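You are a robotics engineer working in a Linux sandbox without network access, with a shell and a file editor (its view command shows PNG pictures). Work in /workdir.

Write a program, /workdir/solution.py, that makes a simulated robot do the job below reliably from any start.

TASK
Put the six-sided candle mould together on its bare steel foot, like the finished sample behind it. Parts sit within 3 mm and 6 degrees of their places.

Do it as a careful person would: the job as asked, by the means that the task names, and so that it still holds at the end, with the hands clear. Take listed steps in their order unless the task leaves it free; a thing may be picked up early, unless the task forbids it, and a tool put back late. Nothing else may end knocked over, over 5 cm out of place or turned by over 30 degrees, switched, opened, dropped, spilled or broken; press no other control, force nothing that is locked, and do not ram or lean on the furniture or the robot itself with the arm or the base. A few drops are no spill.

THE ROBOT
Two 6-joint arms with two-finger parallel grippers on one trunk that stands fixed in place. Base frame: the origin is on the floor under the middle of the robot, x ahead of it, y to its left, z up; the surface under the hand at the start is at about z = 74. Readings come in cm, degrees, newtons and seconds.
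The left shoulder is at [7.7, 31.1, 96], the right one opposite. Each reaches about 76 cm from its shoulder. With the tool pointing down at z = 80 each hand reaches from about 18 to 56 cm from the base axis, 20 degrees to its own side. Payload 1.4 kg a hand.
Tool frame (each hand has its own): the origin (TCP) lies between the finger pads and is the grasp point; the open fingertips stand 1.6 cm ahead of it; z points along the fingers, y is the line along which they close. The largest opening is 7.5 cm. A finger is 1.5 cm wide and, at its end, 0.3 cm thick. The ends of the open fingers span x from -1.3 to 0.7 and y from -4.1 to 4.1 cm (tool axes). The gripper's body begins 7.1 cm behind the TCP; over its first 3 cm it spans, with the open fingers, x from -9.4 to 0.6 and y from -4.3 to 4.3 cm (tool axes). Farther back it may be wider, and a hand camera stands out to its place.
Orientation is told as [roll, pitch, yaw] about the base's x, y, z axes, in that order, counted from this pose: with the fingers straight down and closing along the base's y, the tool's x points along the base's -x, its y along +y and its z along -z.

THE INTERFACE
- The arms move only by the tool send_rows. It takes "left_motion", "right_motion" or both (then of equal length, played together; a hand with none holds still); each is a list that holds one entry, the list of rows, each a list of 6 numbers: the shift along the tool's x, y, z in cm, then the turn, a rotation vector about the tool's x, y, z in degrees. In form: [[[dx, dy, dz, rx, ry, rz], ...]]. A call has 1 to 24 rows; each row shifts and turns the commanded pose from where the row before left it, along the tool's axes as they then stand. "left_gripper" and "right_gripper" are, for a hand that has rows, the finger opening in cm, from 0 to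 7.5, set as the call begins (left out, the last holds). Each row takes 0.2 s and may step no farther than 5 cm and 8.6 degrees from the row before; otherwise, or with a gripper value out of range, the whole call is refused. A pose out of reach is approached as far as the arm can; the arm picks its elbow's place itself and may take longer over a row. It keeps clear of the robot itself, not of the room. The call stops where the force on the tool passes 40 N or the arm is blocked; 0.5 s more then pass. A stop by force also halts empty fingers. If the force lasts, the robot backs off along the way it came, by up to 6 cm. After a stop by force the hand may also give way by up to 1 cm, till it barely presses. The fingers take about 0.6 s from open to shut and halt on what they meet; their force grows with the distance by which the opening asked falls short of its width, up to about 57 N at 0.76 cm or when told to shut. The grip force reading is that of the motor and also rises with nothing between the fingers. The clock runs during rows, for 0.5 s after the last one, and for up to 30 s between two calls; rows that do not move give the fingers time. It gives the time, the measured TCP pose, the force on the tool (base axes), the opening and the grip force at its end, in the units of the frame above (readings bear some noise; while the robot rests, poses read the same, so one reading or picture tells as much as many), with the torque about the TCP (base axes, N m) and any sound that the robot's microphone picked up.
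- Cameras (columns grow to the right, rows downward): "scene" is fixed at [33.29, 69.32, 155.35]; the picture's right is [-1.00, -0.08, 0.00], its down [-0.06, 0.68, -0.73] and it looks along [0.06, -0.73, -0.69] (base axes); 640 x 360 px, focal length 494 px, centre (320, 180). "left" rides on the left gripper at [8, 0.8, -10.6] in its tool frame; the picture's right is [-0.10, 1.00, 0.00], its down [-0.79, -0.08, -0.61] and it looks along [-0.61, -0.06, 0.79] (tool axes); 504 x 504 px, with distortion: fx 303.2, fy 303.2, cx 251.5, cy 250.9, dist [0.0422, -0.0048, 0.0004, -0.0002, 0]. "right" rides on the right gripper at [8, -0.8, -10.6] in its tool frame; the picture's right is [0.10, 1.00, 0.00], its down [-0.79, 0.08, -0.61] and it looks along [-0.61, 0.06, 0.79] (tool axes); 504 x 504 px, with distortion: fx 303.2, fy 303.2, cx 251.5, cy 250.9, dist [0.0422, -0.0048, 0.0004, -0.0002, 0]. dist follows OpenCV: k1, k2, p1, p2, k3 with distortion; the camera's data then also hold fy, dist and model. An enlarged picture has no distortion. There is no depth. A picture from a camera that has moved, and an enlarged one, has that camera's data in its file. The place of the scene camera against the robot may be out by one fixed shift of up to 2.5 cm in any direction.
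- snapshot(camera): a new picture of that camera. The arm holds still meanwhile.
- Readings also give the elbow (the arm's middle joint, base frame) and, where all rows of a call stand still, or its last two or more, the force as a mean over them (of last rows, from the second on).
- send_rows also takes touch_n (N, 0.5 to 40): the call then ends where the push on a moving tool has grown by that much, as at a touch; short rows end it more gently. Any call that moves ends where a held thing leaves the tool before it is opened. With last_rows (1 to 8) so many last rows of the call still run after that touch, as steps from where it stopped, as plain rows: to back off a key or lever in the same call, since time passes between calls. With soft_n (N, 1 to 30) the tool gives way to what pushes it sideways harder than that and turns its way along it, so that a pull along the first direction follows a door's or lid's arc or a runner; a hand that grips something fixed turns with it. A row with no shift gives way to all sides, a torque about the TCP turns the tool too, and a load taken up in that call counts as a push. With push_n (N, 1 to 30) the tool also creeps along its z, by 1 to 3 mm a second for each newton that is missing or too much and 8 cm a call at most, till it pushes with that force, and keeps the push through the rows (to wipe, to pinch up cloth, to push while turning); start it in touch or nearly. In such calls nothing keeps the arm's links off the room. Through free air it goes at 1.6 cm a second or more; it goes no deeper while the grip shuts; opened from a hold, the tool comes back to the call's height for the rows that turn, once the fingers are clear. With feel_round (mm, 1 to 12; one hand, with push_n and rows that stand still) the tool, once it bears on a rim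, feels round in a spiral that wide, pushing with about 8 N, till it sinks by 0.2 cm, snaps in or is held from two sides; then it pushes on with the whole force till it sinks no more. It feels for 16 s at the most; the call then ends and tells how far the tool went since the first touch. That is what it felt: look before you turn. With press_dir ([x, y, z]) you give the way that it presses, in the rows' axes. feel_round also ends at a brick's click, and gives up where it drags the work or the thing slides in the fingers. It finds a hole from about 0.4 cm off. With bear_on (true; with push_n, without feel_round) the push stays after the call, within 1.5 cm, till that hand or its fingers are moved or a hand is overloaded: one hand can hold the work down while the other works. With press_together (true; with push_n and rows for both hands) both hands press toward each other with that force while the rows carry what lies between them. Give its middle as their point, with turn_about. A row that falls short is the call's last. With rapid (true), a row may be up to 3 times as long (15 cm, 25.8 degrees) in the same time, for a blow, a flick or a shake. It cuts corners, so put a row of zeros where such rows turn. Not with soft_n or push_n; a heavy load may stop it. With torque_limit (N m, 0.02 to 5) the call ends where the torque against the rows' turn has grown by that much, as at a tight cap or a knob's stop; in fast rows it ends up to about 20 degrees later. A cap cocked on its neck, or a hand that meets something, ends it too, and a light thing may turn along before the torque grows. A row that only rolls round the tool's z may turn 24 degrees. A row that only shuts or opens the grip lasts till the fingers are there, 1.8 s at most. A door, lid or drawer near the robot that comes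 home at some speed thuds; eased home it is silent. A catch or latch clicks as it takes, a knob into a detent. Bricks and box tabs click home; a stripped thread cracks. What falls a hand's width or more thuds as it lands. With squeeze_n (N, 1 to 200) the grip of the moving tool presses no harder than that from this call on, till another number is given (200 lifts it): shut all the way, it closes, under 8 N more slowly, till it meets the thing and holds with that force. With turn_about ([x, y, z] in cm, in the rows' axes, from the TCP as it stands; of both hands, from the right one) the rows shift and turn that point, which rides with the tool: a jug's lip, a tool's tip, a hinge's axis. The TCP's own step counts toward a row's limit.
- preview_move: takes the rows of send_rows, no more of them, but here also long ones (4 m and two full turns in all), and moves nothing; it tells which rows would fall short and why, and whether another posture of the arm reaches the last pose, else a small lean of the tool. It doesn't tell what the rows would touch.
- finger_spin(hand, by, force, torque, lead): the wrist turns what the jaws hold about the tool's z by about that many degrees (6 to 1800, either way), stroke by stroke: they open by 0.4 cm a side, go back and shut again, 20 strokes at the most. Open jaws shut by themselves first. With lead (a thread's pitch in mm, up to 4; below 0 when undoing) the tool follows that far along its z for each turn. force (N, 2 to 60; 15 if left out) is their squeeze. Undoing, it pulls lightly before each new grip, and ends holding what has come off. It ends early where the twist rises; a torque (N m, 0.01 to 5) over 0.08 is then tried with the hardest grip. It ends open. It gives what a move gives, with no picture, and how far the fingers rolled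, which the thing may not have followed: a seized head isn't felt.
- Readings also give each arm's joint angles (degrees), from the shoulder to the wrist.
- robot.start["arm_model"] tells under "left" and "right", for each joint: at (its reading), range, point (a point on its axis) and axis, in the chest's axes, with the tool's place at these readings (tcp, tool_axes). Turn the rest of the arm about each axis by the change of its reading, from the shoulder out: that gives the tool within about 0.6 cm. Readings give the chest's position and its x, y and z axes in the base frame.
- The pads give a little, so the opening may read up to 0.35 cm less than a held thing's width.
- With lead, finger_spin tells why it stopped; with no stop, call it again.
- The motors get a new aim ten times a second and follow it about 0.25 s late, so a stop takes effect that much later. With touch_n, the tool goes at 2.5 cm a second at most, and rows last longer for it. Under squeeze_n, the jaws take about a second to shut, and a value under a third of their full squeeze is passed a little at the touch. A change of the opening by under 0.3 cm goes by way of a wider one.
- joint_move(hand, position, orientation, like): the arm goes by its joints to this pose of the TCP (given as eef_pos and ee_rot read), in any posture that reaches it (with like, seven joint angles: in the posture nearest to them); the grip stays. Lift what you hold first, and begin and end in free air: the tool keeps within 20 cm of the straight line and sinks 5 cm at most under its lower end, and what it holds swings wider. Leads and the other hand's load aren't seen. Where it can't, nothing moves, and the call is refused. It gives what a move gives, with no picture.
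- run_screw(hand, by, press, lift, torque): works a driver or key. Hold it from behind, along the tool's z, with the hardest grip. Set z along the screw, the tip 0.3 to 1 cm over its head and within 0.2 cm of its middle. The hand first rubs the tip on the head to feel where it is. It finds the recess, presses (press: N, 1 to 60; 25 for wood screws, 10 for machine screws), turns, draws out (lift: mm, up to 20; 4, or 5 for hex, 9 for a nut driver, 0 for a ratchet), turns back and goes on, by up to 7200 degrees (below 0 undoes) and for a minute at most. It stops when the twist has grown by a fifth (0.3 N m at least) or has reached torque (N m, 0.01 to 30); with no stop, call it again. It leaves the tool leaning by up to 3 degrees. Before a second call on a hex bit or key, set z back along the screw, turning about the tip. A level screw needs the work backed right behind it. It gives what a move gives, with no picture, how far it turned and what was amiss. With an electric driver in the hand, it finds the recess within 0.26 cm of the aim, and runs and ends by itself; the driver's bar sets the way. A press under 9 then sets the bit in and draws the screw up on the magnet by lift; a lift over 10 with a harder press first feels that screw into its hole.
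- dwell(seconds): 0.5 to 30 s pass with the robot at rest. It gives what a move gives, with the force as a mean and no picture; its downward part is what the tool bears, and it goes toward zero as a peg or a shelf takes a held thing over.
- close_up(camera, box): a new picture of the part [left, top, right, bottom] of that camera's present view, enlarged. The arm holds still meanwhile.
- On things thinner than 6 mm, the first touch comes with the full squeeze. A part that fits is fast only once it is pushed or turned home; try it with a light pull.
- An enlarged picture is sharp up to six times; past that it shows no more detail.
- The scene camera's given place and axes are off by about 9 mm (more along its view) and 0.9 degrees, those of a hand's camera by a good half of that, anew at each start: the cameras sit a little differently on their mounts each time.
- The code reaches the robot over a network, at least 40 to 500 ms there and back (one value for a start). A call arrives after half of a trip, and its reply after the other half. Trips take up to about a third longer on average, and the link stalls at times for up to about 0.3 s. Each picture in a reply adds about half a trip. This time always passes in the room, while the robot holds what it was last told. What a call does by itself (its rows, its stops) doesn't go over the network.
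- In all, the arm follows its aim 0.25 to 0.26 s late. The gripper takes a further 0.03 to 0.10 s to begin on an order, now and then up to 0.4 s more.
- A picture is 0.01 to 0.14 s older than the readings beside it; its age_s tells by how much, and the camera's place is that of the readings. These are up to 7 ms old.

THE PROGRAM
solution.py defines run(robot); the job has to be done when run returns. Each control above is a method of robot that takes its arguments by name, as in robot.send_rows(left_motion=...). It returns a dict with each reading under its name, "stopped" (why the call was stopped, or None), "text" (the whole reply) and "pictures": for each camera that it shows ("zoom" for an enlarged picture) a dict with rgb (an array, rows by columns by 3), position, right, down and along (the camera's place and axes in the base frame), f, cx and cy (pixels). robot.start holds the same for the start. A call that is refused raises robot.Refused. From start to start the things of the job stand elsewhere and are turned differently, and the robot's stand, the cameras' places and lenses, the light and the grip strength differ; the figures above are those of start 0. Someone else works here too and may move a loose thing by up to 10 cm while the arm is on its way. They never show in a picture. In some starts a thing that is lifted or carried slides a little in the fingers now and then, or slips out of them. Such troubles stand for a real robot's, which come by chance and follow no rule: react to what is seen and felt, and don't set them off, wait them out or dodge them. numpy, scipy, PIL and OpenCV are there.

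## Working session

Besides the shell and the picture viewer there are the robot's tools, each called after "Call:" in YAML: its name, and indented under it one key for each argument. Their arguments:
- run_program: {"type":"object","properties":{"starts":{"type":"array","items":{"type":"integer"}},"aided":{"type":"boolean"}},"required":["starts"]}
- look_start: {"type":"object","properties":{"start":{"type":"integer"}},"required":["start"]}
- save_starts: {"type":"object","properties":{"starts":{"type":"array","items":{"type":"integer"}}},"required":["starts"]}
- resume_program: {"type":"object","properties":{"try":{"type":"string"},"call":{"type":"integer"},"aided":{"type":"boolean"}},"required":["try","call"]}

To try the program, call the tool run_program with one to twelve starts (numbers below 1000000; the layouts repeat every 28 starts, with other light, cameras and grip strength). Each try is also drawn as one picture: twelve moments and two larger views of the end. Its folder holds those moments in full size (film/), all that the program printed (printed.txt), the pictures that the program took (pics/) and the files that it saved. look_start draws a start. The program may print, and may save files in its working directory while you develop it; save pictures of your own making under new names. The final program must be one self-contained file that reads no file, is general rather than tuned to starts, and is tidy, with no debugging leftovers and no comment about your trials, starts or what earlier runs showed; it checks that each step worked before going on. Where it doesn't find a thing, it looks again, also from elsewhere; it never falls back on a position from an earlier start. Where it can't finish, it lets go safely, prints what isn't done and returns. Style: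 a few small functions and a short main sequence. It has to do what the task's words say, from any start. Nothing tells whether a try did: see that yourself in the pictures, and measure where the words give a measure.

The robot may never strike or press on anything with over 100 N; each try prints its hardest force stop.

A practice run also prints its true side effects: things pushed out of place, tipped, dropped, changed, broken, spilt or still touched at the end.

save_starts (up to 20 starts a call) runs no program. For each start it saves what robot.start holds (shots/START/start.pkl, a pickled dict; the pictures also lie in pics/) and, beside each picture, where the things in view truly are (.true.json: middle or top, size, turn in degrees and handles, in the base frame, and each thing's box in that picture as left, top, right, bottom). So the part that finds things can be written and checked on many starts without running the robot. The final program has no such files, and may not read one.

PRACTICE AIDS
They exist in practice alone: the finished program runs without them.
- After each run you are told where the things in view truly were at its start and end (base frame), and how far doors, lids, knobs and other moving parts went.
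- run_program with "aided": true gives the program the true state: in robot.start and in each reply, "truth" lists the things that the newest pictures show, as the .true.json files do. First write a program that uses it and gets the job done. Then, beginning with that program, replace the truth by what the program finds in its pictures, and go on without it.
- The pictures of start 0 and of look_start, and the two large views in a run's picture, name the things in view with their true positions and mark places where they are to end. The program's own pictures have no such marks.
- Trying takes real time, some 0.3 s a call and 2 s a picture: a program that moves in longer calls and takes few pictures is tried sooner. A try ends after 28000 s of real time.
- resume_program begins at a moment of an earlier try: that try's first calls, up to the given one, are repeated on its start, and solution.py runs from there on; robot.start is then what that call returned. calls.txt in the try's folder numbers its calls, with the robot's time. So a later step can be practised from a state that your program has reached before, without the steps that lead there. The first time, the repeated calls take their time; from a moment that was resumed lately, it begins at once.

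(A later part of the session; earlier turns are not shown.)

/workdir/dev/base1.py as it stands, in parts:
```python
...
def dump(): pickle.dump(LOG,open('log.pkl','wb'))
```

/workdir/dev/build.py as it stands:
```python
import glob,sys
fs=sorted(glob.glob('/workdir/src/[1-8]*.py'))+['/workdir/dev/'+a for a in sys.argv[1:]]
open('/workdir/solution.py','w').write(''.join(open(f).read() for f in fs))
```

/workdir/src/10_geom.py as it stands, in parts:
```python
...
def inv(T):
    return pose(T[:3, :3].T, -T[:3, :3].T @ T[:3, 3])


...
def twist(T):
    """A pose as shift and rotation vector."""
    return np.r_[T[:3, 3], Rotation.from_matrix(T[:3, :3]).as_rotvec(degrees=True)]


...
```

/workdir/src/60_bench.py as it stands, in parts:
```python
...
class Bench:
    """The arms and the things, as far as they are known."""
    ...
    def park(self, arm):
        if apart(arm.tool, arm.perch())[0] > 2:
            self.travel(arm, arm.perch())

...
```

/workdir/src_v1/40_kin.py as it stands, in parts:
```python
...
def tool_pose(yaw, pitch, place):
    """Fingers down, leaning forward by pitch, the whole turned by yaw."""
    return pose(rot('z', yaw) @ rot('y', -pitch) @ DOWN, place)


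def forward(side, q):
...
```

Call:
run_program:
  starts: [2,5,6,13,14,21]
  aided: true

```text
start 2: the program ran to its end; ended at 548 s after 275 calls; force stops 0; side effects: none; picture: runs/018_start2/film.png
truly, at the start (base frame, cm): brass wick pin middle [49.2, -19.0, 80.7], turned -83.0 degrees; clear mould half middle [47.1, 12.1, 78.2], turned -152.0 degrees; clear mould half middle [39.0, -18.7, 78.2], turned -95.0 degrees; red collar middle [52.5, -27.8, 74.7], turned -33.0 degrees; black centring cap middle [37.4, -4.5, 74.8], turned 41.0 degrees; pin block middle [49.4, -19.1, 75.3], turned -83.0 degrees; mould foot middle [50.0, -6.0, 75.4], turned -90.0 degrees; glass dome middle [52.0, -50.0, 83.1], turned -90.0 degrees; green stem holder middle [39.0, -56.0, 75.6], turned -90.0 degrees
truly, at the end (base frame, cm): brass wick pin middle [50.0, -6.0, 80.6], turned -70.0 degrees; clear mould half middle [48.7, -6.0, 80.0], turned 89.0 degrees; clear mould half middle [51.4, -6.0, 80.0], turned -90.0 degrees; red collar middle [50.0, -6.0, 80.5], turned -30.0 degrees; black centring cap middle [50.0, -6.0, 84.2], turned 29.0 degrees; short amber wall middle [30.7, 53.0, 77.0], turned -90.0 degrees; pin block middle [49.3, -19.0, 75.3], turned -83.0 degrees; short amber wall middle [34.9, 53.0, 77.0], turned -90.0 degrees; long amber wall middle [39.1, 53.0, 77.0], turned -90.0 degrees; glass dome middle [52.0, -50.0, 83.1], turned -90.0 degrees; wall rest middle [37.0, 53.0, 74.9], turned -90.0 degrees; long amber wall middle [43.3, 53.0, 77.0], turned -90.0 degrees; mould foot middle [50.0, -6.0, 75.4], turned -90.0 degrees
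The mould is together.
calls 275 fits 264 real 743 cpu 94

start 5: the program ran to its end; ended at 325 s after 147 calls; force stops 0; side effects: pm collar is still touched; picture: runs/018_start5/film.png
truly, at the start (base frame, cm): brass wick pin middle [38.4, -22.4, 80.7], turned -69.0 degrees; clear mould half middle [39.2, 6.3, 78.2], turned -160.0 degrees; clear mould half middle [48.6, 12.0, 78.2], turned 82.0 degrees; red collar middle [25.1, 5.0, 74.7], turned 18.0 degrees; black centring cap middle [29.0, -19.5, 74.8], turned -163.0 degrees; long amber wall middle [29.1, 53.0, 77.0], turned -90.0 degrees; short amber wall middle [24.9, 53.0, 77.0], turned -90.0 degrees; pin block middle [38.6, -22.4, 75.3], turned -69.0 degrees; long amber wall middle [33.3, 53.0, 77.0], turned -90.0 degrees; short amber wall middle [20.7, 53.0, 77.0], turned -90.0 degrees; wall rest middle [27.0, 53.0, 74.9], turned -90.0 degrees; mould foot middle [40.0, -6.0, 75.4], turned -90.0 degrees; glass dome middle [42.0, -50.0, 83.1], turned -90.0 degrees; finished sample middle [57.5, -4.0, 81.9], turned -90.0 degrees; green stem holder middle [29.0, -56.0, 75.6], turned -90.0 degrees
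truly, at the end (base frame, cm): brass wick pin middle [38.4, -22.4, 80.7], turned -69.0 degrees; clear mould half middle [41.3, -6.0, 80.0], turned -90.0 degrees; clear mould half middle [38.7, -6.0, 80.0], turned 90.0 degrees; red collar middle [28.3, 25.2, 102.9], turned 7.0 degrees; black centring cap middle [29.0, -19.5, 74.8], turned -163.0 degrees; pin block middle [38.6, -22.4, 75.3], turned -69.0 degrees; glass dome middle [42.0, -50.0, 83.1], turned -90.0 degrees; long amber wall middle [29.1, 53.0, 77.0], turned -90.0 degrees; short amber wall middle [24.9, 53.0, 77.0], turned -90.0 degrees; long amber wall middle [33.3, 53.0, 77.0], turned -90.0 degrees; short amber wall middle [20.7, 53.0, 77.0], turned -90.0 degrees; mould foot middle [40.0, -6.0, 75.4], turned -90.0 degrees; wall rest middle [27.0, 53.0, 74.9], turned -90.0 degrees; green stem holder middle [29.0, -56.0, 75.6], turned -90.0 degrees
the collar is no longer where it was
the left arm stopped: it fell short
the left arm does not reach
the left arm does not reach
the left arm does not reach
the left arm does not reach
the left arm does not reach
the left arm does not reach
the left arm does not reach
the left arm does not reach
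the left arm does not reach
Not fitted: collar, wick pin, cap
calls 147 fits 137 real 416 cpu 53

start 6: the program ran to its end; ended at 605 s after 279 calls; force stops 0; side effects: none; picture: runs/018_start6/film.png
truly, at the start (base frame, cm): brass wick pin middle [59.7, -20.7, 80.7], turned -100.0 degrees; clear mould half middle [43.4, 1.3, 78.2], turned 48.0 degrees; clear mould half middle [42.0, -8.8, 78.2], turned 31.0 degrees; red collar middle [54.1, -32.0, 74.7], turned -164.0 degrees; black centring cap middle [44.3, -26.6, 74.8], turned 55.0 degrees; mould foot middle [55.0, -6.0, 75.4], turned -90.0 degrees; pin block middle [59.8, -20.8, 75.3], turned -100.0 degrees; glass dome middle [57.0, -50.0, 83.1], turned -90.0 degrees; green stem holder middle [44.0, -56.0, 75.6], turned -90.0 degrees
truly, at the end (base frame, cm): brass wick pin middle [55.0, -6.0, 80.6], turned -80.0 degrees; clear mould half middle [53.7, -6.0, 80.0], turned 90.0 degrees; clear mould half middle [56.3, -6.0, 80.0], turned -90.0 degrees; red collar middle [55.1, -5.9, 80.5], turned -150.0 degrees; black centring cap middle [55.1, -6.0, 84.2], turned 30.0 degrees; short amber wall middle [35.7, 53.0, 77.0], turned -90.0 degrees; short amber wall middle [39.9, 53.0, 77.0], turned -90.0 degrees; long amber wall middle [44.1, 53.0, 77.0], turned -90.0 degrees; glass dome middle [57.0, -50.0, 83.1], turned -90.0 degrees; wall rest middle [42.0, 53.0, 74.9], turned -90.0 degrees; long amber wall middle [48.3, 53.0, 77.0], turned -90.0 degrees; pin block middle [59.8, -20.8, 75.3], turned -100.0 degrees; green stem holder middle [44.0, -56.0, 75.6], turned -90.0 degrees
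The mould is together.
calls 279 fits 264 real 807 cpu 94

start 13: the program ran to its end; ended at 626 s after 313 calls; force stops 0; side effects: none; picture: runs/018_start13/film.png
truly, at the start (base frame, cm): brass wick pin middle [58.6, -2.9, 80.7], turned -108.0 degrees; clear mould half middle [52.8, 27.5, 78.2], turned 66.0 degrees; clear mould half middle [42.2, 29.1, 78.2], turned 63.0 degrees; red collar middle [43.7, 19.2, 74.7], turned -179.0 degrees; black centring cap middle [47.7, -6.1, 74.8], turned 129.0 degrees; green stem holder middle [39.0, -41.0, 75.6], turned -90.0 degrees; glass dome middle [52.0, -35.0, 83.1], turned -90.0 degrees; walnut base middle [50.0, -55.0, 75.3], turned -90.0 degrees; mould foot middle [50.0, 9.0, 75.4], turned -90.0 degrees; short stem middle [51.0, -68.5, 77.1], turned -90.0 degrees; leaflet middle [68.4, -58.0, 88.8], turned -90.0 degrees; finished sample middle [67.5, 11.0, 81.9], turned -90.0 degrees
truly, at the end (base frame, cm): brass wick pin middle [50.0, 9.0, 80.6], turned -99.0 degrees; clear mould half middle [48.7, 9.0, 80.0], turned 90.0 degrees; clear mould half middle [51.3, 9.0, 80.0], turned -90.0 degrees; red collar middle [49.9, 9.0, 80.5], turned 150.0 degrees; black centring cap middle [49.9, 9.0, 84.2], turned 150.0 degrees; glass dome middle [52.0, -35.0, 83.1], turned -90.0 degrees; mould foot middle [50.0, 9.0, 75.4], turned -90.0 degrees
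the first half has slipped out
The mould is together.
calls 313 fits 298 real 856 cpu 116

start 14: the program ran to its end; ended at 638 s after 283 calls; force stops 0; side effects: none; picture: runs/018_start14/film.png
truly, at the start (base frame, cm): brass wick pin middle [59.0, -1.9, 80.7], turned -74.0 degrees; clear mould half middle [40.3, 22.3, 78.2], turned 108.0 degrees; clear mould half middle [55.0, 27.6, 78.2], turned -178.0 degrees; red collar middle [40.0, -7.1, 74.7], turned 141.0 degrees; black centring cap middle [47.2, -18.2, 74.8], turned -23.0 degrees; mould foot middle [50.0, 9.0, 75.4], turned -90.0 degrees; glass dome middle [52.0, -35.0, 83.1], turned -90.0 degrees; green stem holder middle [39.0, -41.0, 75.6], turned -90.0 degrees; pin block middle [59.2, -2.0, 75.3], turned -74.0 degrees; finished sample middle [67.5, 11.0, 81.9], turned -90.0 degrees
truly, at the end (base frame, cm): brass wick pin middle [50.0, 9.0, 80.6], turned -58.0 degrees; clear mould half middle [48.7, 9.0, 80.0], turned 90.0 degrees; clear mould half middle [51.3, 9.0, 80.0], turned -90.0 degrees; red collar middle [50.0, 8.9, 80.5], turned 150.0 degrees; black centring cap middle [50.0, 9.0, 84.2], turned 30.0 degrees; glass dome middle [52.0, -35.0, 83.1], turned -90.0 degrees; mould foot middle [50.0, 9.0, 75.4], turned -90.0 degrees
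The mould is together.
calls 283 fits 359 real 911 cpu 131

start 21: the program ran to its end; ended at 495 s after 254 calls; force stops 0; side effects: pm cap is still touched; picture: runs/018_start21/film.png
truly, at the start (base frame, cm): brass wick pin middle [36.5, -9.6, 80.7], turned -79.0 degrees; clear mould half middle [28.3, 2.6, 78.2], turned 81.0 degrees; clear mould half middle [33.7, 22.5, 78.2], turned -180.0 degrees; red collar middle [25.4, 26.8, 74.7], turned -72.0 degrees; black centring cap middle [45.6, -3.3, 74.8], turned -166.0 degrees; glass dome middle [42.0, -35.0, 83.1], turned -90.0 degrees; green stem holder middle [29.0, -41.0, 75.6], turned -90.0 degrees; walnut base middle [40.0, -55.0, 75.3], turned -90.0 degrees; mould foot middle [40.0, 9.0, 75.4], turned -90.0 degrees; leaflet middle [58.4, -58.0, 88.8], turned -90.0 degrees; finished sample middle [57.5, 11.0, 81.9], turned -90.0 degrees; pin block middle [36.7, -9.7, 75.3], turned -79.0 degrees; stem rest middle [41.0, -74.5, 75.2], turned -90.0 degrees
truly, at the end (base frame, cm): brass wick pin middle [40.0, 8.8, 80.6], turned -70.0 degrees; clear mould half middle [38.7, 9.0, 80.0], turned 90.0 degrees; clear mould half middle [41.3, 9.0, 80.0], turned -90.0 degrees; red collar middle [40.1, 9.0, 80.5], turned -90.0 degrees; black centring cap middle [27.0, -28.2, 103.4], turned 171.0 degrees; glass dome middle [42.0, -35.0, 83.1], turned -90.0 degrees; green stem holder middle [29.0, -41.0, 75.6], turned -90.0 degrees; mould foot middle [40.0, 9.0, 75.4], turned -90.0 degrees; pin block middle [36.6, -9.6, 75.3], turned -79.0 degrees; walnut base middle [40.0, -55.0, 75.3], turned -90.0 degrees; finished sample middle [57.5, 11.0, 81.9], turned -90.0 degrees
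the left arm stopped: it fell short
the collar is no longer where it was
the left arm stopped: it fell short
the left arm stopped: it fell short
the right arm does not reach
the right arm does not reach
the right arm does not reach
the right arm does not reach
the right arm does not reach
the right arm does not reach
the right arm does not reach
Not fitted: cap
calls 254 fits 200 real 645 cpu 79
```

```bash
cd /workdir; ./tr 018 5 100 150 | head -120
```

```text
 100 215.1 < line miss [0.05 0.11 0.21] 0.1
 101 215.1 TRUTH ('half', [41.3, -6.0, 80.1], -90.0, 1) ('half', [38.6, -6.0, 80.2], 90.0, 0)
 101 215.1 fit#112 mould m=0.68 d=[-0.07 0.03 -0.01 -0.18 0.21 0.09] at=[39.86 -5.84 74.19] tilt=0.6 vis=[0.49]
 102 215.1 fit#113 mould m=0.77 d=[-0.15 0.09 -0.31 0.14 -0.73 -0.2 ] at=[39.96 -5.75 73.87] tilt=0.2 vis=[0.44]
 102 215.1 fit#114 half m=0.63 d=[ 0.02 0.04 0.04 -0.12 -0.06 -0.15] at=[39.83 -5.86 76.14] tilt=0.3 vis=[0.81, 0.81]
 102 215.1 fit#115 half m=0.63 d=[ 0.02 0.04 0.04 -0.12 -0.07 -0.15] at=[39.83 -5.86 76.14] tilt=0.3 vis=[0.81, 0.81]
 102 215.1 < observe [ 0.01 -0.04 1.95 0.42 -0.21 -0.05]
 103 221.1 < settle miss [ 0.01 -0.02 0.25] 0.4
 104 221.1 TRUTH ('half', [41.4, -6.1, 80.1], -90.0, 2) ('half', [38.7, -6.1, 80.1], 90.0, 0)
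 104 221.1 fit#116 mould m=0.62 d=[ 0.02 0.02 0.01 0.19 -0.45 0.15] at=[39.9 -5.9 74.2] tilt=0.1 vis=[0.49]
 104 221.1 fit#117 mould m=0.61 d=[ 0.02 0.02 0.01 0.23 -0.5 0.16] at=[39.9 -5.9 74.19] tilt=0.0 vis=[0.49]
 104 221.1 fit#118 mould m=0.61 d=[ 0.02 0.02 0.01 0.24 -0.5 0.17] at=[39.9 -5.9 74.19] tilt=0.0 vis=[0.49]
 105 221.1 fit#119 mould m=0.69 d=[-0.22 0.07 -0.36 0.2 -0.36 -0.2 ] at=[39.98 -5.71 73.84] tilt=0.3 vis=[0.43]
 105 221.1 fit#120 half m=0.61 d=[-0.01 -0.01 -0.01 0.02 0.11 0.06] at=[39.91 -5.97 76.03] tilt=0.1 vis=[0.81, 0.81]
 105 221.1 fit#121 half m=0.61 d=[-0.01 -0.01 -0.01 0.02 0.11 0.06] at=[39.91 -5.97 76.03] tilt=0.1 vis=[0.81, 0.81]
 105 221.1 < observe [ 0.07 0.01 1.84 0.06 0.02 -0.07]
 105 221.1 < sink True
 105 221.1 > let_go left 1.79
 106 225.4 < fingers 1.79
 107 228.3 < line miss [ 0.1 -0.02 -0.03] 0.1
 107 228.3 > verify left 
 107 228.3 > astray left 
 108 228.3 TRUTH ('half', [38.7, -6.0, 80.0], 90.0, 0)
 108 228.3 fit#122 mould m=0.67 d=[ 0.01 -0.02 0.05 -0.09 0.39 0.12] at=[39.87 -5.87 74.24] tilt=0.5 vis=[0.53]
 108 228.3 fit#123 mould m=0.67 d=[ 0.01 -0.02 0.05 -0.09 0.4 0.14] at=[39.87 -5.87 74.24] tilt=0.5 vis=[0.53]
 108 228.3 fit#124 mould m=0.67 d=[ 0.01 -0.02 0.05 -0.09 0.4 0.14] at=[39.87 -5.87 74.24] tilt=0.5 vis=[0.53]
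 109 228.3 fit#125 mould m=0.79 d=[-0.21 0.09 -0.38 0.09 -0.78 -0.2 ] at=[39.96 -5.73 73.86] tilt=0.3 vis=[0.54]
 109 228.3 fit#126 half m=0.73 d=[ 0.01 0.01 -0. 0.06 -0.33 -0.21] at=[39.89 -5.92 76.04] tilt=0.1 vis=[0.45, 0.53]
 109 228.3 fit#127 half m=0.62 d=[-0.02 -0.01 -0. -0.13 0.27 -0.14] at=[39.89 -5.93 76.05] tilt=0.2 vis=[0.91, 0.91]
 109 228.3 fit#128 half m=0.62 d=[-0.02 -0.01 -0. -0.13 0.27 -0.14] at=[39.89 -5.93 76.05] tilt=0.2 vis=[0.91, 0.91]
 109 228.3 < astray []
 109 228.3 > survey 
 109 228.3 > next_move 
 109 228.3 < next_move collar right cost 0.1 final True q=[ 61. 39. 106. 22. -4. -17.] idx 8 pitch 14
 109 228.3 > pick right collar 
 109 228.3 > travel left [ 27.01 26.7 104.39]
 111 238.9 < fingers 7.45
 111 238.9 > travel right [23.27 2.96 86.88]
 112 244.3 > locate right collar
 113 244.3 fit#129 collar m=0.91 d=[-0.23 -0.38 0.53 0.96 -0.55 0.16] at=[25.1 5.57 74.41] tilt=0.6 vis=[0.94]
 113 244.3 > travel right [25.02 5.1 80.36]
 115 246.6 TRUTH ('collar', [27.2, -1.9, 74.7], 20.0, 0)
 115 246.6 fit#130 collar m=0.09 d=[ 0.22 -0.34 -0.13 -0.15 -0.23 1.47] at=[25.43 5.32 74.27] tilt=0.6 vis=[0.94]
 115 246.6 fit#131 collar m=0.12 d=[-0.05 -0.6 -0.44 6.83 -1.41 1.09] at=[25.24 5.08 73.97] tilt=7.6 vis=[0.93]
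 115 246.6 > lose collar
 115 246.6 ! pick Trouble('the collar is no longer where it was')
 115 246.6 ! assemble Trouble('the collar is no longer where it was')
 115 246.6 > assemble 
 115 246.6 > survey 
 115 246.6 > visit left 44.00 0.00
 115 246.6 > travel right [ 26.31 -27.54 104.15]
 116 251.5 < line miss [0.04 0.03 0.03] 0.1
 117 256.8 > travel left [ 20.03 17.97 102.21]
 119 260.5 TRUTH ('collar', [27.4, -2.6, 74.7], 20.0, 0)
 119 260.5 > seek left collar 40.00
 120 260.5 fit#132 collar m=0.85 d=[-0.14 -0.06 -0.11 0.55 -0.01 -2.8 ] at=[27.27 -2.48 73.89] tilt=0.5 vis=[0.93]
 120 260.5 < seek True
 120 260.5 > next_move 
 120 260.5 < next_move collar left cost 0.1 final True q=[-58. 37. 108. 19. -6. -18.] idx 32 pitch 15
 120 260.5 > pick left collar 
 121 264.7 < fingers 7.49
 121 264.7 > travel left [25.86 -2.69 86.53]
 122 268.5 > locate left collar
 123 268.5 fit#133 collar m=0.89 d=[-0.12 0.03 0.28 -0.72 -0.28 -0.05] at=[27.15 -2.75 74.17] tilt=0.3 vis=[0.94]
 123 268.5 > travel left [26.78 -2.46 80.11]
 125 270.8 fit#134 collar m=0.92 d=[0.04 0.06 0.03 0.41 0.3 0.25] at=[27.16 -2.68 74.21] tilt=0.2 vis=[0.93]
 126 273.1 < line miss [-0.23 0.48 -0.46] 0.7
 127 277.7 < settle miss [ 0.02 0.11 -0.11] 0.2
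 128 277.7 fit#135 collar m=0.93 d=[-0.04 -0.05 0. -0.1 -0.01 -0.07] at=[27.13 -2.74 74.21] tilt=0.1 vis=[0.92]
 129 281.0 < line miss [0.01 0.13 0.97] 0.1
 130 281.0 fit#136 collar m=0.92 d=[-0.06 -0.01 -0.05 0.02 0.02 -0.08] at=[27.08 -2.77 74.17] tilt=0.2 vis=[0.92]
 131 283.7 < line miss [-0.17 0.35 0.98] 0.7
 132 283.7 fit#137 collar m=0.91 d=[-0.11 -0.01 0.03 -0.01 -0.02 -0.14] at=[26.97 -2.82 74.2 ] tilt=0.1 vis=[0.92]
 133 286.7 < fingers 5.59
 134 289.2 < line miss [0.21 0.04 1.38] 0.4
 134 289.2 < pick opening 5.59
 134 289.2 > recheck 
 134 289.2 > insert left [0. 0. 5.8]
 134 289.2 > travel left [39.31 -5.46 89.81]
 135 291.9 < line miss [-0.02 0.18 1.44] 0.3
 136 297.4 ! travel Trouble('the left arm stopped: it fell short')
 136 297.4 ! insert Trouble('the left arm stopped: it fell short')
 136 297.4 ! assemble Trouble('the left arm stopped: it fell short')
 136 297.4 > assemble 
 136 297.4 > free_hand left
 137 299.5 < fingers 5.59
 137 299.5 ! line Trouble('the left arm does not reach')
 137 299.5 ! free_hand Trouble('the left arm does not reach')
 137 299.5 ! assemble Trouble('the left arm does not reach')
 137 299.5 > assemble 
 137 299.5 > free_hand left
 138 301.6 < fingers 5.59
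 138 301.6 ! line Trouble('the left arm does not reach')
 138 301.6 ! free_hand Trouble('the left arm does not reach')
 138 301.6 ! assemble Trouble('the left arm does not reach')
 138 301.6 > assemble 
 138 301.6 > free_hand left
 139 303.7 < fingers 5.59
 139 303.7 ! line Trouble('the left arm does not reach')
 139 303.7 ! free_hand Trouble('the left arm does not reach')
 139 303.7 ! assemble Trouble('the left arm does not reach')
 139 303.7 > assemble 
 139 303.7 > free_hand left
 140 305.9 < fingers 5.59
 140 305.9 ! line Trouble('the left arm does not reach')
 140 305.9 ! free_hand Trouble('the left arm does not reach')
 140 305.9 ! assemble Trouble('the left arm does not reach')
 140 305.9 > assemble 
 140 305.9 > free_hand left
 141 308.0 < fingers 5.59
 141 308.0 ! line Trouble('the left arm does not reach')
 141 308.0 ! free_hand Trouble('the left arm does not reach')
 141 308.0 ! assemble Trouble('the left arm does not reach')
 141 308.0 > assemble 
 141 308.0 > free_hand left
 142 310.1 < fingers 5.59
 142 310.1 ! line Trouble('the left arm does not reach')
 142 310.1 ! free_hand Trouble('the left arm does not reach')
 142 310.1 ! assemble Trouble('the left arm does not reach')
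 142 310.1 > assemble 
```

```bash
cd /workdir; grep -n '!' runs/018_start21/trace.txt | cut -c1-150 | head -30; grep -n 'TEXT\|STOPPED' runs/018_start*/trace.txt | cut -c1-300
```

```text
352: 112  218.4    ! travel Trouble('the left arm stopped: it fell short')
353: 112  218.4   ! pick Trouble('the left arm stopped: it fell short')
354: 112  218.4  ! assemble Trouble('the left arm stopped: it fell short')
370: 116  222.5   ! pick Trouble('the collar is no longer where it was')
371: 116  222.5  ! assemble Trouble('the collar is no longer where it was')
399: 128  255.2    ! line Trouble('the left arm stopped: it fell short')
400: 128  255.2   ! pick Trouble('the left arm stopped: it fell short')
401: 128  255.2  ! assemble Trouble('the left arm stopped: it fell short')
418: 134  263.3    ! line Trouble('the left arm stopped: it fell short')
419: 134  263.3   ! pick Trouble('the left arm stopped: it fell short')
420: 134  263.3  ! assemble Trouble('the left arm stopped: it fell short')
700: 246  473.1    ! line Trouble('the right arm does not reach')
701: 246  473.1   ! insert Trouble('the right arm does not reach')
702: 246  473.1  ! assemble Trouble('the right arm does not reach')
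708: 247  476.3    ! line Trouble('the right arm does not reach')
709: 247  476.3   ! free_hand Trouble('the right arm does not reach')
710: 247  476.3  ! assemble Trouble('the right arm does not reach')
716: 248  478.3    ! line Trouble('the right arm does not reach')
717: 248  478.3   ! free_hand Trouble('the right arm does not reach')
718: 248  478.3  ! assemble Trouble('the right arm does not reach')
724: 249  480.3    ! line Trouble('the right arm does not reach')
725: 249  480.3   ! free_hand Trouble('the right arm does not reach')
726: 249  480.3  ! assemble Trouble('the right arm does not reach')
732: 250  482.4    ! line Trouble('the right arm does not reach')
733: 250  482.4   ! free_hand Trouble('the right arm does not reach')
734: 250  482.4  ! assemble Trouble('the right arm does not reach')
740: 251  484.4    ! line Trouble('the right arm does not reach')
741: 251  484.4   ! free_hand Trouble('the right arm does not reach')
742: 251  484.4  ! assemble Trouble('the right arm does not reach')
747: 252  486.4   ! line Trouble('the right arm does not reach')
runs/018_start21/trace.txt:351: 112  218.4    TEXT ["left hand out of reach, approached as far as the arm can: row 14 (row 14: the arm would meet the robot's body; short by 1.3 cm and 1.0 degrees)"]
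runs/018_start21/trace.txt:398: 128  255.2    TEXT ["left hand out of reach, approached as far as the arm can: row 5 (row 5: the arm would meet the robot's body; short by 0.5 cm and 0.0 degrees)"]
runs/018_start21/trace.txt:417: 134  263.3    TEXT ["left hand out of reach, approached as far as the arm can: row 1 (row 1: the arm would meet the robot's body; short by 0.6 cm and 1.0 degrees)"]
```

```bash
cd /workdir; ls runs/018_start5 | grep -v fit | head; sed -n '126,140p' runs/018_start5/calls.txt | cut -c1-600
```

```text
calls.txt
film
film.png
pics
printed.txt
solution.py
trace.txt
126 273.1 s send_rows
127 277.7 s send_rows
128 277.9 s close_up
129 281.0 s send_rows
130 281.2 s close_up
131 283.7 s send_rows
132 283.9 s close_up
133 286.7 s send_rows
134 289.2 s send_rows
135 291.9 s send_rows
136 297.4 s send_rows
137 299.5 s send_rows
138 301.6 s send_rows
139 303.7 s send_rows
140 305.9 s send_rows
```

```bash
cd /workdir; ./tr 018 21 108 160 | cut -c1-150 | head -90; ./tr 018 21 238 246 | cut -c1-150
```

```text
 108 210.6 < line miss [ 0.17 -0.12 0.12] 0.3
 108 210.6 > verify left 
 108 210.6 > astray left 
 109 210.6 TRUTH ('half', [38.7, 9.0, 80.0], 90.0, 0)
 109 210.6 fit#112 mould m=0.71 d=[0.08 0.09 0.12 0.32 0.1 0.07] at=[38.96 9.43 74.01] tilt=0.2 vis=[0.5]
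 110 210.6 fit#113 mould m=0.74 d=[-0.39 0.32 -0.29 -0.17 -0.49 -0.34] at=[39.25 9.78 73.72] tilt=0.3 vis=[0.54]
 110 210.6 fit#114 half m=0.74 d=[ 0. 0.02 0.01 0.23 -0.2 -0.27] at=[38.99 9.41 75.81] tilt=0.2 vis=[0.5, 0.61]
 110 210.6 fit#115 half m=0.61 d=[-0.01 -0.02 -0.01 -0.31 0.12 -0.34] at=[39. 9.4 75.81] tilt=0.3 vis=[0.92, 0.91]
 110 210.6 fit#116 half m=0.60 d=[-0.01 -0.02 -0.01 -0.3 0.12 -0.35] at=[39. 9.39 75.81] tilt=0.3 vis=[0.92, 0.91]
 110 210.6 < astray []
 110 210.6 > survey 
 110 210.6 > next_move 
 110 210.6 < next_move collar left cost 0.0 final True q=[-12. 4. 161. -5. -1. -1.] idx 32 pitch 15
 110 210.6 > pick left collar 
 111 214.8 < fingers 7.5
 111 214.8 > travel left [21.48 26.71 86.78]
 112 218.4 TEXT ["left hand out of reach, approached as far as the arm can: row 14 (row 14: the arm would meet the robot's body; short by 1.3 cm and 1
 112 218.4 ! travel Trouble('the left arm stopped: it fell short')
 112 218.4 ! pick Trouble('the left arm stopped: it fell short')
 112 218.4 ! assemble Trouble('the left arm stopped: it fell short')
 112 218.4 > assemble 
 112 218.4 > survey 
 112 218.4 > next_move 
 112 218.4 < next_move collar left cost 0.2 final True q=[-12. 10. 154. 3. -1. -1.] idx 31 pitch 8
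 112 218.4 > pick left collar 
 112 218.4 > travel left [22.98 26.44 86.98]
 113 219.8 > locate left collar
 114 219.8 fit#117 collar m=0.90 d=[-0.22 0.21 0.48 0.18 -1.12 0.31] at=[23.64 27.15 74.18] tilt=0.4 vis=[0.95]
 114 219.8 > travel left [23.18 27.22 80.08]
 116 222.5 TRUTH ('collar', [29.4, 20.0, 74.7], -66.0, 0)
 116 222.5 fit#118 collar m=0.04 d=[-0.4 -0.05 -0.01 0.1 -0.33 -0.72] at=[23.43 26.81 74.17] tilt=0.7 vis=[0.94]
 116 222.5 fit#119 collar m=0.04 d=[-0.38 -0.2 -0.18 -0.07 -0.76 -0.7 ] at=[23.56 26.74 73.99] tilt=1.1 vis=[0.94]
 116 222.5 > lose collar
 116 222.5 ! pick Trouble('the collar is no longer where it was')
 116 222.5 ! assemble Trouble('the collar is no longer where it was')
 116 222.5 > assemble 
 116 222.5 > survey 
 116 222.5 > visit left 44.00 0.00
 116 222.5 > visit right 44.00 0.00
 116 222.5 > travel left [ 26.58 28.16 104.02]
 117 227.1 < line miss [ 0.06 0.17 -0.02] 0.9
 118 231.7 > travel right [23.94 7.44 99.61]
 120 237.0 > seek right collar 40.00
 121 237.0 fit#120 collar m=0.88 d=[ 0.06 -0.2 0.3 0.13 -0.12 -4.1 ] at=[28.52 20.48 74.3 ] tilt=0.2 vis=[0.93]
 121 237.0 fit#121 collar m=0.87 d=[-0.11 -0.18 0.3 -0.03 -0.18 7.88] at=[28.52 20.48 74.3 ] tilt=0.2 vis=[0.93]
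 121 237.0 < seek True
 121 237.0 > next_move 
 121 237.0 < next_move collar left cost 0.1 final True q=[-25. 13. 146. 1. -6. -20.] idx 2 pitch 15
 121 237.0 > pick left collar 
 121 237.0 > travel right [ 26.38 -28.2 104.06]
 122 243.9 > travel left [25.94 20.1 87.35]
 124 250.5 > locate left collar
 125 250.5 fit#122 collar m=0.85 d=[ 0.13 0.03 -0.17 0.2 -0.27 0.07] at=[27.91 20.25 74.13] tilt=0.5 vis=[0.95]
 125 250.5 > travel left [27.44 20.27 80.08]
 127 253.2 fit#123 collar m=0.90 d=[-0.13 0.11 -0.01 0.07 0.28 0.22] at=[27.78 20.37 74.12] tilt=0.4 vis=[0.94]
 128 255.2 TEXT ["left hand out of reach, approached as far as the arm can: row 5 (row 5: the arm would meet the robot's body; short by 0.5 cm and 0.0
 128 255.2 ! line Trouble('the left arm stopped: it fell short')
 128 255.2 ! pick Trouble('the left arm stopped: it fell short')
 128 255.2 ! assemble Trouble('the left arm stopped: it fell short')
 128 255.2 > assemble 
 128 255.2 > survey 
 128 255.2 > next_move 
 128 255.2 < next_move collar left cost 0.2 final True q=[-29. 9. 154. -9. -10. -23.] idx 3 pitch 22
 128 255.2 > pick left collar 
 128 255.2 > travel left [23.73 20.01 86.77]
 129 257.5 < line miss [-0.02 0.13 -0.23] 0.3
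 130 259.5 > locate left collar
 131 259.5 fit#124 collar m=0.92 d=[-0.2 0.07 0.17 0.07 0.03 -0.18] at=[27.84 20.21 74.29] tilt=0.5 vis=[0.93]
 131 259.5 > travel left [27.37 20.23 80.24]
 133 262.2 fit#125 collar m=0.93 d=[-0.07 0.1 -0.12 -0.11 -0.01 0.19] at=[27.78 20.31 74.18] tilt=0.4 vis=[0.93]
 134 263.3 TEXT ["left hand out of reach, approached as far as the arm can: row 1 (row 1: the arm would meet the robot's body; short by 0.6 cm and 1.0
 134 263.3 ! line Trouble('the left arm stopped: it fell short')
 134 263.3 ! pick Trouble('the left arm stopped: it fell short')
 134 263.3 ! assemble Trouble('the left arm stopped: it fell short')
 134 263.3 > assemble 
 134 263.3 > survey 
 134 263.3 > next_move 
 134 263.3 < next_move collar left cost 0.3 final True q=[-25. 17. 141. 9. -4. -21.] idx 1 pitch 8
 134 263.3 > pick left collar 
 134 263.3 > travel left [26.73 19.76 87.45]
 135 266.4 > locate left collar
 136 266.4 fit#126 collar m=0.89 d=[-0.07 0. -0.1 -0.03 -0.19 -0.07] at=[27.96 20.32 74.08] tilt=0.4 vis=[0.95]
 136 266.4 > travel left [27.48 20.34 79.98]
 138 268.8 fit#127 collar m=0.85 d=[-0.21 -0.01 -0.08 -0.14 -0.19 -0.01] at=[27.75 20.32 74. ] tilt=0.5 vis=[0.94]
 139 271.0 < line miss [-0.48 0.24 -0.45] 1.2
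 140 275.4 < settle miss [-0.33 0.21 -0.32] 0.7
 141 275.4 fit#128 collar m=0.91 d=[-0.02 -0.04 0.01 0.21 0.42 -0.16] at=[27.73 20.29 74.02] tilt=0.4 vis=[0.94]
 142 280.2 < settle miss [ 0.02 0.05 -0.08] 0.3
 143 280.2 fit#129 collar m=0.90 d=[-0.03 -0.03 0.02 0. -0.04 -0.01] at=[27.7 20.26 74.03] tilt=0.4 vis=[0.94]
 144 283.4 < line miss [-0.16 0.13 0.37] 0.5
 238 458.6 < line miss [-0.05 0.03 0.15] 0.1
 239 458.6 fit#196 cap m=0.80 d=[ 0.03 -0.01 0.02 0.02 0. -0.01] at=[45.19 -2.41 74.21] tilt=0.1 vis=[0.64]
 240 461.6 < fingers 5.52
 241 464.2 < line miss [-0.09 -0.11 -0.14] 0.3
 241 464.2 < pick opening 5.52
 241 464.2 > recheck 
 242 464.2 TRUTH ('cap', [45.4, -3.3, 77.6], -166.0, 0)
 242 464.2 fit#197 block m=0.96 d=[ 0.11 -0.18 -0. 0.63 0.31 0. ] at=[36.28 -8.62 74.07] tilt=0.2 vis=[0.96]
 242 464.2 > insert right [0. 0. 9.4]
 242 464.2 > travel right [38.57 9.12 91.27]
 244 473.1 < line miss [ 0.03 -0.03 0.16] 0.4
 245 473.1 TRUTH ('cap', [39.6, 8.7, 89.9], 150.0, 1)
 245 473.1 fit#198 mould m=0.73 d=[-0.17 0.38 0.29 -0.73 -0.58 0.28] at=[39.33 9.58 74.26] tilt=0.8 vis=[0.39]
 246 473.1 fit#199 mould m=0.77 d=[-0.48 -0.34 -0.06 0.44 0.86 -0.28] at=[39.02 10.13 74.2 ] tilt=0.7 vis=[0.45]
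 246 473.1 fit#200 cap m=0.73 d=[ 0.04 0.07 -0.07 -0.08 -0.3 0.15] at=[39.03 9.4 89.36] tilt=0.8 vis=[0.58, 0.28]
 246 473.1 < observe [ 0.23 -0.51 15.09 1.05 1.02 0.03]
 246 473.1 ! line Trouble('the right arm does not reach')
 246 473.1 ! insert Trouble('the right arm does not reach')
 246 473.1 ! assemble Trouble('the right arm does not reach')
 246 473.1 > assemble 
 246 473.1 > free_hand right
```

```bash
cd /workdir; cat > solution.py <<'E'
def run(robot):
    print(robot.start['text'])
E
```

```text
(no output)
```

Call:
resume_program:
  try: "018_start5"
  call: 136

```text
start 5: the program ran to its end; ended at 298 s after 0 calls; force stops 0; side effects: pm collar is still touched; picture: runs/019_start5/film.png
truly, at the start (base frame, cm): brass wick pin middle [38.4, -22.4, 80.7], turned -69.0 degrees; clear mould half middle [39.2, 6.3, 78.2], turned -160.0 degrees; clear mould half middle [48.6, 12.0, 78.2], turned 82.0 degrees; red collar middle [25.1, 5.0, 74.7], turned 18.0 degrees; black centring cap middle [29.0, -19.5, 74.8], turned -163.0 degrees; long amber wall middle [29.1, 53.0, 77.0], turned -90.0 degrees; short amber wall middle [24.9, 53.0, 77.0], turned -90.0 degrees; pin block middle [38.6, -22.4, 75.3], turned -69.0 degrees; long amber wall middle [33.3, 53.0, 77.0], turned -90.0 degrees; short amber wall middle [20.7, 53.0, 77.0], turned -90.0 degrees; wall rest middle [27.0, 53.0, 74.9], turned -90.0 degrees; mould foot middle [40.0, -6.0, 75.4], turned -90.0 degrees; glass dome middle [42.0, -50.0, 83.1], turned -90.0 degrees; finished sample middle [57.5, -4.0, 81.9], turned -90.0 degrees; green stem holder middle [29.0, -56.0, 75.6], turned -90.0 degrees
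truly, at the end (base frame, cm): brass wick pin middle [38.4, -22.4, 80.7], turned -69.0 degrees; clear mould half middle [41.3, -6.0, 80.0], turned -90.0 degrees; clear mould half middle [38.7, -6.0, 80.0], turned 90.0 degrees; red collar middle [39.2, -6.3, 93.1], turned 29.0 degrees; black centring cap middle [29.0, -19.5, 74.8], turned -163.0 degrees; mould foot middle [40.0, -6.0, 75.4], turned -90.0 degrees; finished sample middle [57.5, -4.0, 81.9], turned -90.0 degrees; glass dome middle [42.0, -50.0, 83.1], turned -90.0 degrees
time: 297.4
left_eef_pos: [38.7, -6.68, 95.56]
left_ee_rot: [0.4, -16.7, -29.7]
left_ft_force: [-6.8, 7.0, -2.8]
left_moment: [-0.06, -0.01, -0.06]
left_opening: 5.59
left_gripper_force: 40.3
left_joint angles: [48.7, 50.9, 0.0, 36.1, 77.3, 95.8, 18.2]
left_elbow: [20.9, 13.11, 112.6]
right_eef_pos: [26.45, -27.72, 104.02]
right_ee_rot: [0.2, -45.5, 55.9]
right_ft_force: [-0.4, -0.4, 1.6]
right_moment: [-0.04, 0.01, -0.06]
right_opening: 7.45
right_gripper_force: 0.1
right_joint angles: [-17.9, -27.1, 0.0, 116.1, 75.4, 46.7, -67.6]
right_elbow: [-3.47, -26.89, 119.5]
left joints allow a turn about the tool's z of: [140.0, -100.0]
chest position: [-0.0, -0.0, 96.02]
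chest axes: [[1.0, 0.0, 0.0], [0.0, 1.0, 0.0], [0.0, 0.0, 1.0]]
```

Call:
resume_program:
  try: "018_start5"
  call: 129

```text
start 5: the program ran to its end; ended at 281 s after 0 calls; force stops 0; side effects: none; picture: runs/020_start5/film.png
truly, at the start (base frame, cm): brass wick pin middle [38.4, -22.4, 80.7], turned -69.0 degrees; clear mould half middle [39.2, 6.3, 78.2], turned -160.0 degrees; clear mould half middle [48.6, 12.0, 78.2], turned 82.0 degrees; red collar middle [25.1, 5.0, 74.7], turned 18.0 degrees; black centring cap middle [29.0, -19.5, 74.8], turned -163.0 degrees; long amber wall middle [29.1, 53.0, 77.0], turned -90.0 degrees; short amber wall middle [24.9, 53.0, 77.0], turned -90.0 degrees; pin block middle [38.6, -22.4, 75.3], turned -69.0 degrees; long amber wall middle [33.3, 53.0, 77.0], turned -90.0 degrees; short amber wall middle [20.7, 53.0, 77.0], turned -90.0 degrees; wall rest middle [27.0, 53.0, 74.9], turned -90.0 degrees; mould foot middle [40.0, -6.0, 75.4], turned -90.0 degrees; glass dome middle [42.0, -50.0, 83.1], turned -90.0 degrees; finished sample middle [57.5, -4.0, 81.9], turned -90.0 degrees; green stem holder middle [29.0, -56.0, 75.6], turned -90.0 degrees
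truly, at the end (base frame, cm): brass wick pin middle [38.4, -22.4, 80.7], turned -69.0 degrees; clear mould half middle [41.3, -6.0, 80.0], turned -90.0 degrees; clear mould half middle [38.7, -6.0, 80.0], turned 90.0 degrees; red collar middle [27.4, -2.6, 74.7], turned 20.0 degrees; black centring cap middle [29.0, -19.5, 74.8], turned -163.0 degrees; mould foot middle [40.0, -6.0, 75.4], turned -90.0 degrees; pin block middle [38.6, -22.4, 75.3], turned -69.0 degrees; finished sample middle [57.5, -4.0, 81.9], turned -90.0 degrees; glass dome middle [42.0, -50.0, 83.1], turned -90.0 degrees; green stem holder middle [29.0, -56.0, 75.6], turned -90.0 degrees
time: 281.0
left_eef_pos: [26.92, -3.29, 77.23]
left_ee_rot: [0.1, -17.0, -38.7]
left_ft_force: [-0.1, -0.8, 2.8]
left_moment: [0.03, 0.05, -0.01]
left_opening: 7.49
left_gripper_force: 0.1
left_joint angles: [58.2, 35.1, 0.0, 108.1, 20.6, 95.7, 18.7]
left_elbow: [15.1, 15.41, 117.6]
right_eef_pos: [26.48, -27.73, 104.04]
right_ee_rot: [0.1, -45.5, 55.9]
right_ft_force: [-0.2, -0.4, 1.9]
right_moment: [-0.04, 0.01, -0.07]
right_opening: 7.45
right_gripper_force: 0.1
right_joint angles: [-17.8, -27.1, 0.0, 116.0, 75.3, 46.7, -67.5]
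right_elbow: [-3.47, -26.89, 119.5]
left joints allow a turn about the tool's z of: [60.0, 0.0]
chest position: [-0.0, -0.0, 96.02]
chest axes: [[1.0, 0.0, 0.0], [0.0, 1.0, 0.0], [0.0, 0.0, 1.0]]
```

View /workdir/runs/019_start5/film.png

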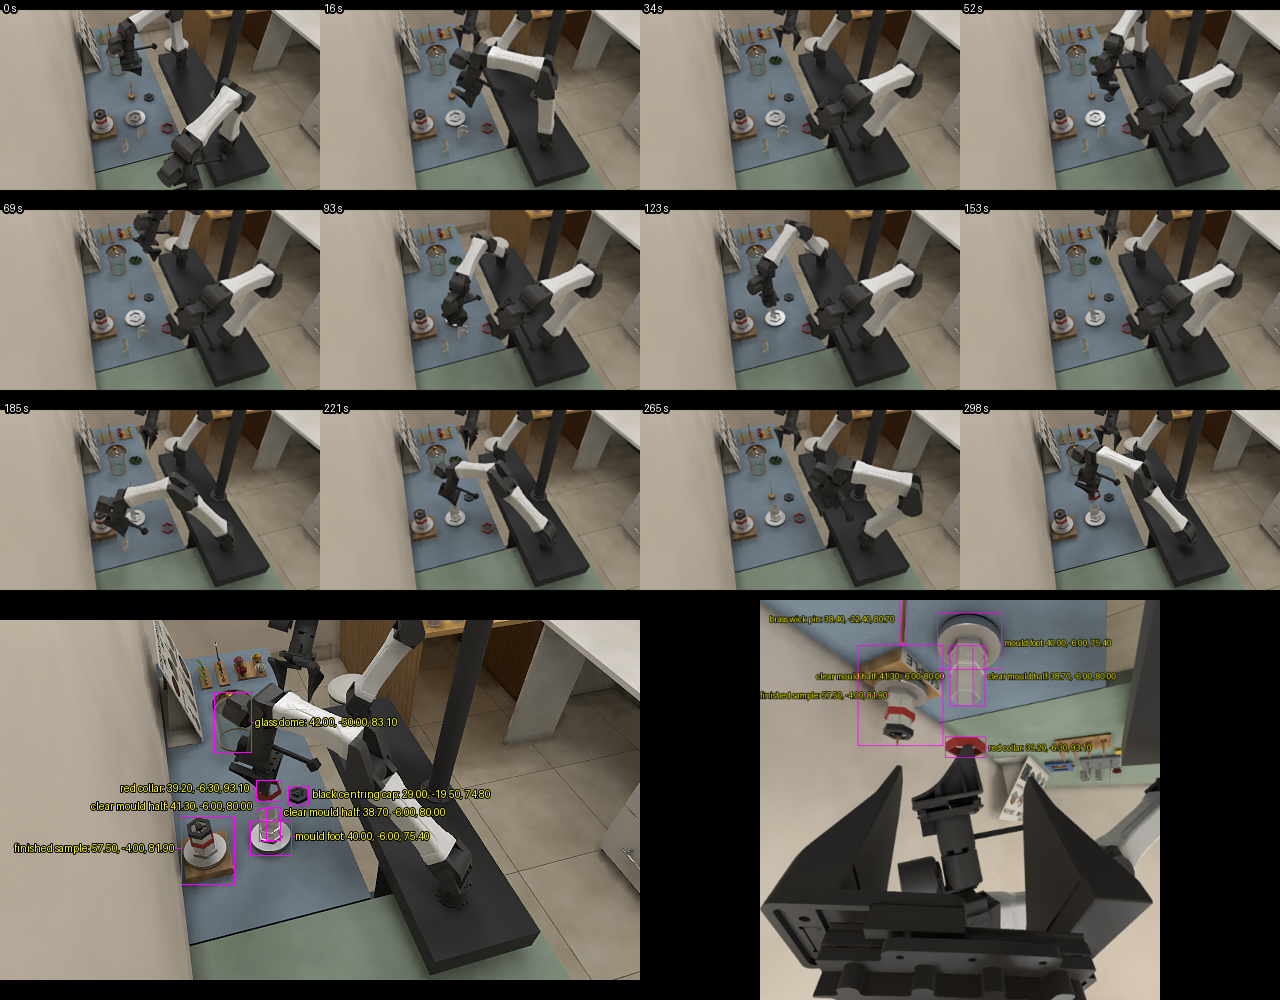

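```bash
cd /workdir; cat > dev/x_body.py <<'E'

import pickle
def run(robot):
    bench=Bench(robot);out=[]
    for arm in bench.arms: bench.park(arm)
    for arm in bench.arms:
        sg=1 if arm.side=='left' else -1
        for y,yaw in ((0,-40),(0,0),(10,-60),(20,0),(20,-30),(20,30),(35,0),(-8,-20)):
          for pitch in (-25,0,15,30,45):
            for z in (76,80,85,90,95):
                if arm.side=='right' and (z!=76 or pitch!=15): continue
                P=[forward(arm.side,arm.aim)]+[tool_pose(yaw*sg,pitch,(x,y*sg,z)) for x in np.arange(35,11.9,-1.0)]
                rows=[twist(inv(A)@B).tolist() for A,B in itertools.pairwise(P)]
                try: t=robot.preview_move(**{arm.side+'_motion':[rows]})['text']
                except robot.Refused as e: t='REF '+str(e)
                out.append((arm.side,P[1:],t))
    pickle.dump(out,open('body.pkl','wb'));print(out[0][2]);print(out[12][2])
E
python dev/build.py x_body.py
```

```text
(no output)
```

Call:
run_program:
  starts: [5]
  aided: true

```text
start 5: the program ran to its end; ended at 53 s after 211 calls; force stops 0; side effects: none; picture: runs/021_start5/film.png
truly, at the start (base frame, cm): brass wick pin middle [38.4, -22.4, 80.7], turned -69.0 degrees; clear mould half middle [39.2, 6.3, 78.2], turned -160.0 degrees; clear mould half middle [48.6, 12.0, 78.2], turned 82.0 degrees; red collar middle [25.1, 5.0, 74.7], turned 18.0 degrees; black centring cap middle [29.0, -19.5, 74.8], turned -163.0 degrees; long amber wall middle [29.1, 53.0, 77.0], turned -90.0 degrees; short amber wall middle [24.9, 53.0, 77.0], turned -90.0 degrees; pin block middle [38.6, -22.4, 75.3], turned -69.0 degrees; long amber wall middle [33.3, 53.0, 77.0], turned -90.0 degrees; short amber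 wall middle [20.7, 53.0, 77.0], turned -90.0 degrees; wall rest middle [27.0, 53.0, 74.9], turned -90.0 degrees; mould foot middle [40.0, -6.0, 75.4], turned -90.0 degrees; glass dome middle [42.0, -50.0, 83.1], turned -90.0 degrees; finished sample middle [57.5, -4.0, 81.9], turned -90.0 degrees; green stem holder middle [29.0, -56.0, 75.6], turned -90.0 degrees
truly, at the end (base frame, cm): brass wick pin middle [38.4, -22.4, 80.7], turned -69.0 degrees; clear mould half middle [39.2, 6.3, 78.2], turned -160.0 degrees; clear mould half middle [48.6, 12.0, 78.2], turned 82.0 degrees; red collar middle [25.1, 5.0, 74.7], turned 18.0 degrees; black centring cap middle [29.0, -19.5, 74.8], turned -163.0 degrees; pin block middle [38.6, -22.4, 75.3], turned -69.0 degrees; glass dome middle [42.0, -50.0, 83.1], turned -90.0 degrees; short amber wall middle [24.9, 53.0, 77.0], turned -90.0 degrees; long amber wall middle [29.1, 53.0, 77.0], turned -90.0 degrees; short amber wall middle [20.7, 53.0, 77.0], turned -90.0 degrees; long amber wall middle [33.3, 53.0, 77.0], turned -90.0 degrees; mould foot middle [40.0, -6.0, 75.4], turned -90.0 degrees; wall rest middle [27.0, 53.0, 74.9], turned -90.0 degrees; green stem holder middle [29.0, -56.0, 75.6], turned -90.0 degrees
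left hand would fall short: row 1, 2, 3, 4, 5, 18, 19, 20, 21, 22, 23, 24 (row 1: joint 4 at its end (1 is at the shoulder); short by 2.6 cm and 5.0 degrees; no clear posture reaches the last pose from here)
left hand would fall short: row 17, 18, 19, 20, 21, 22, 23, 24 (row 17: the arm would meet the robot's body; short by 0.9 cm and 0.0 degrees; no clear posture reaches the last pose from here)
```

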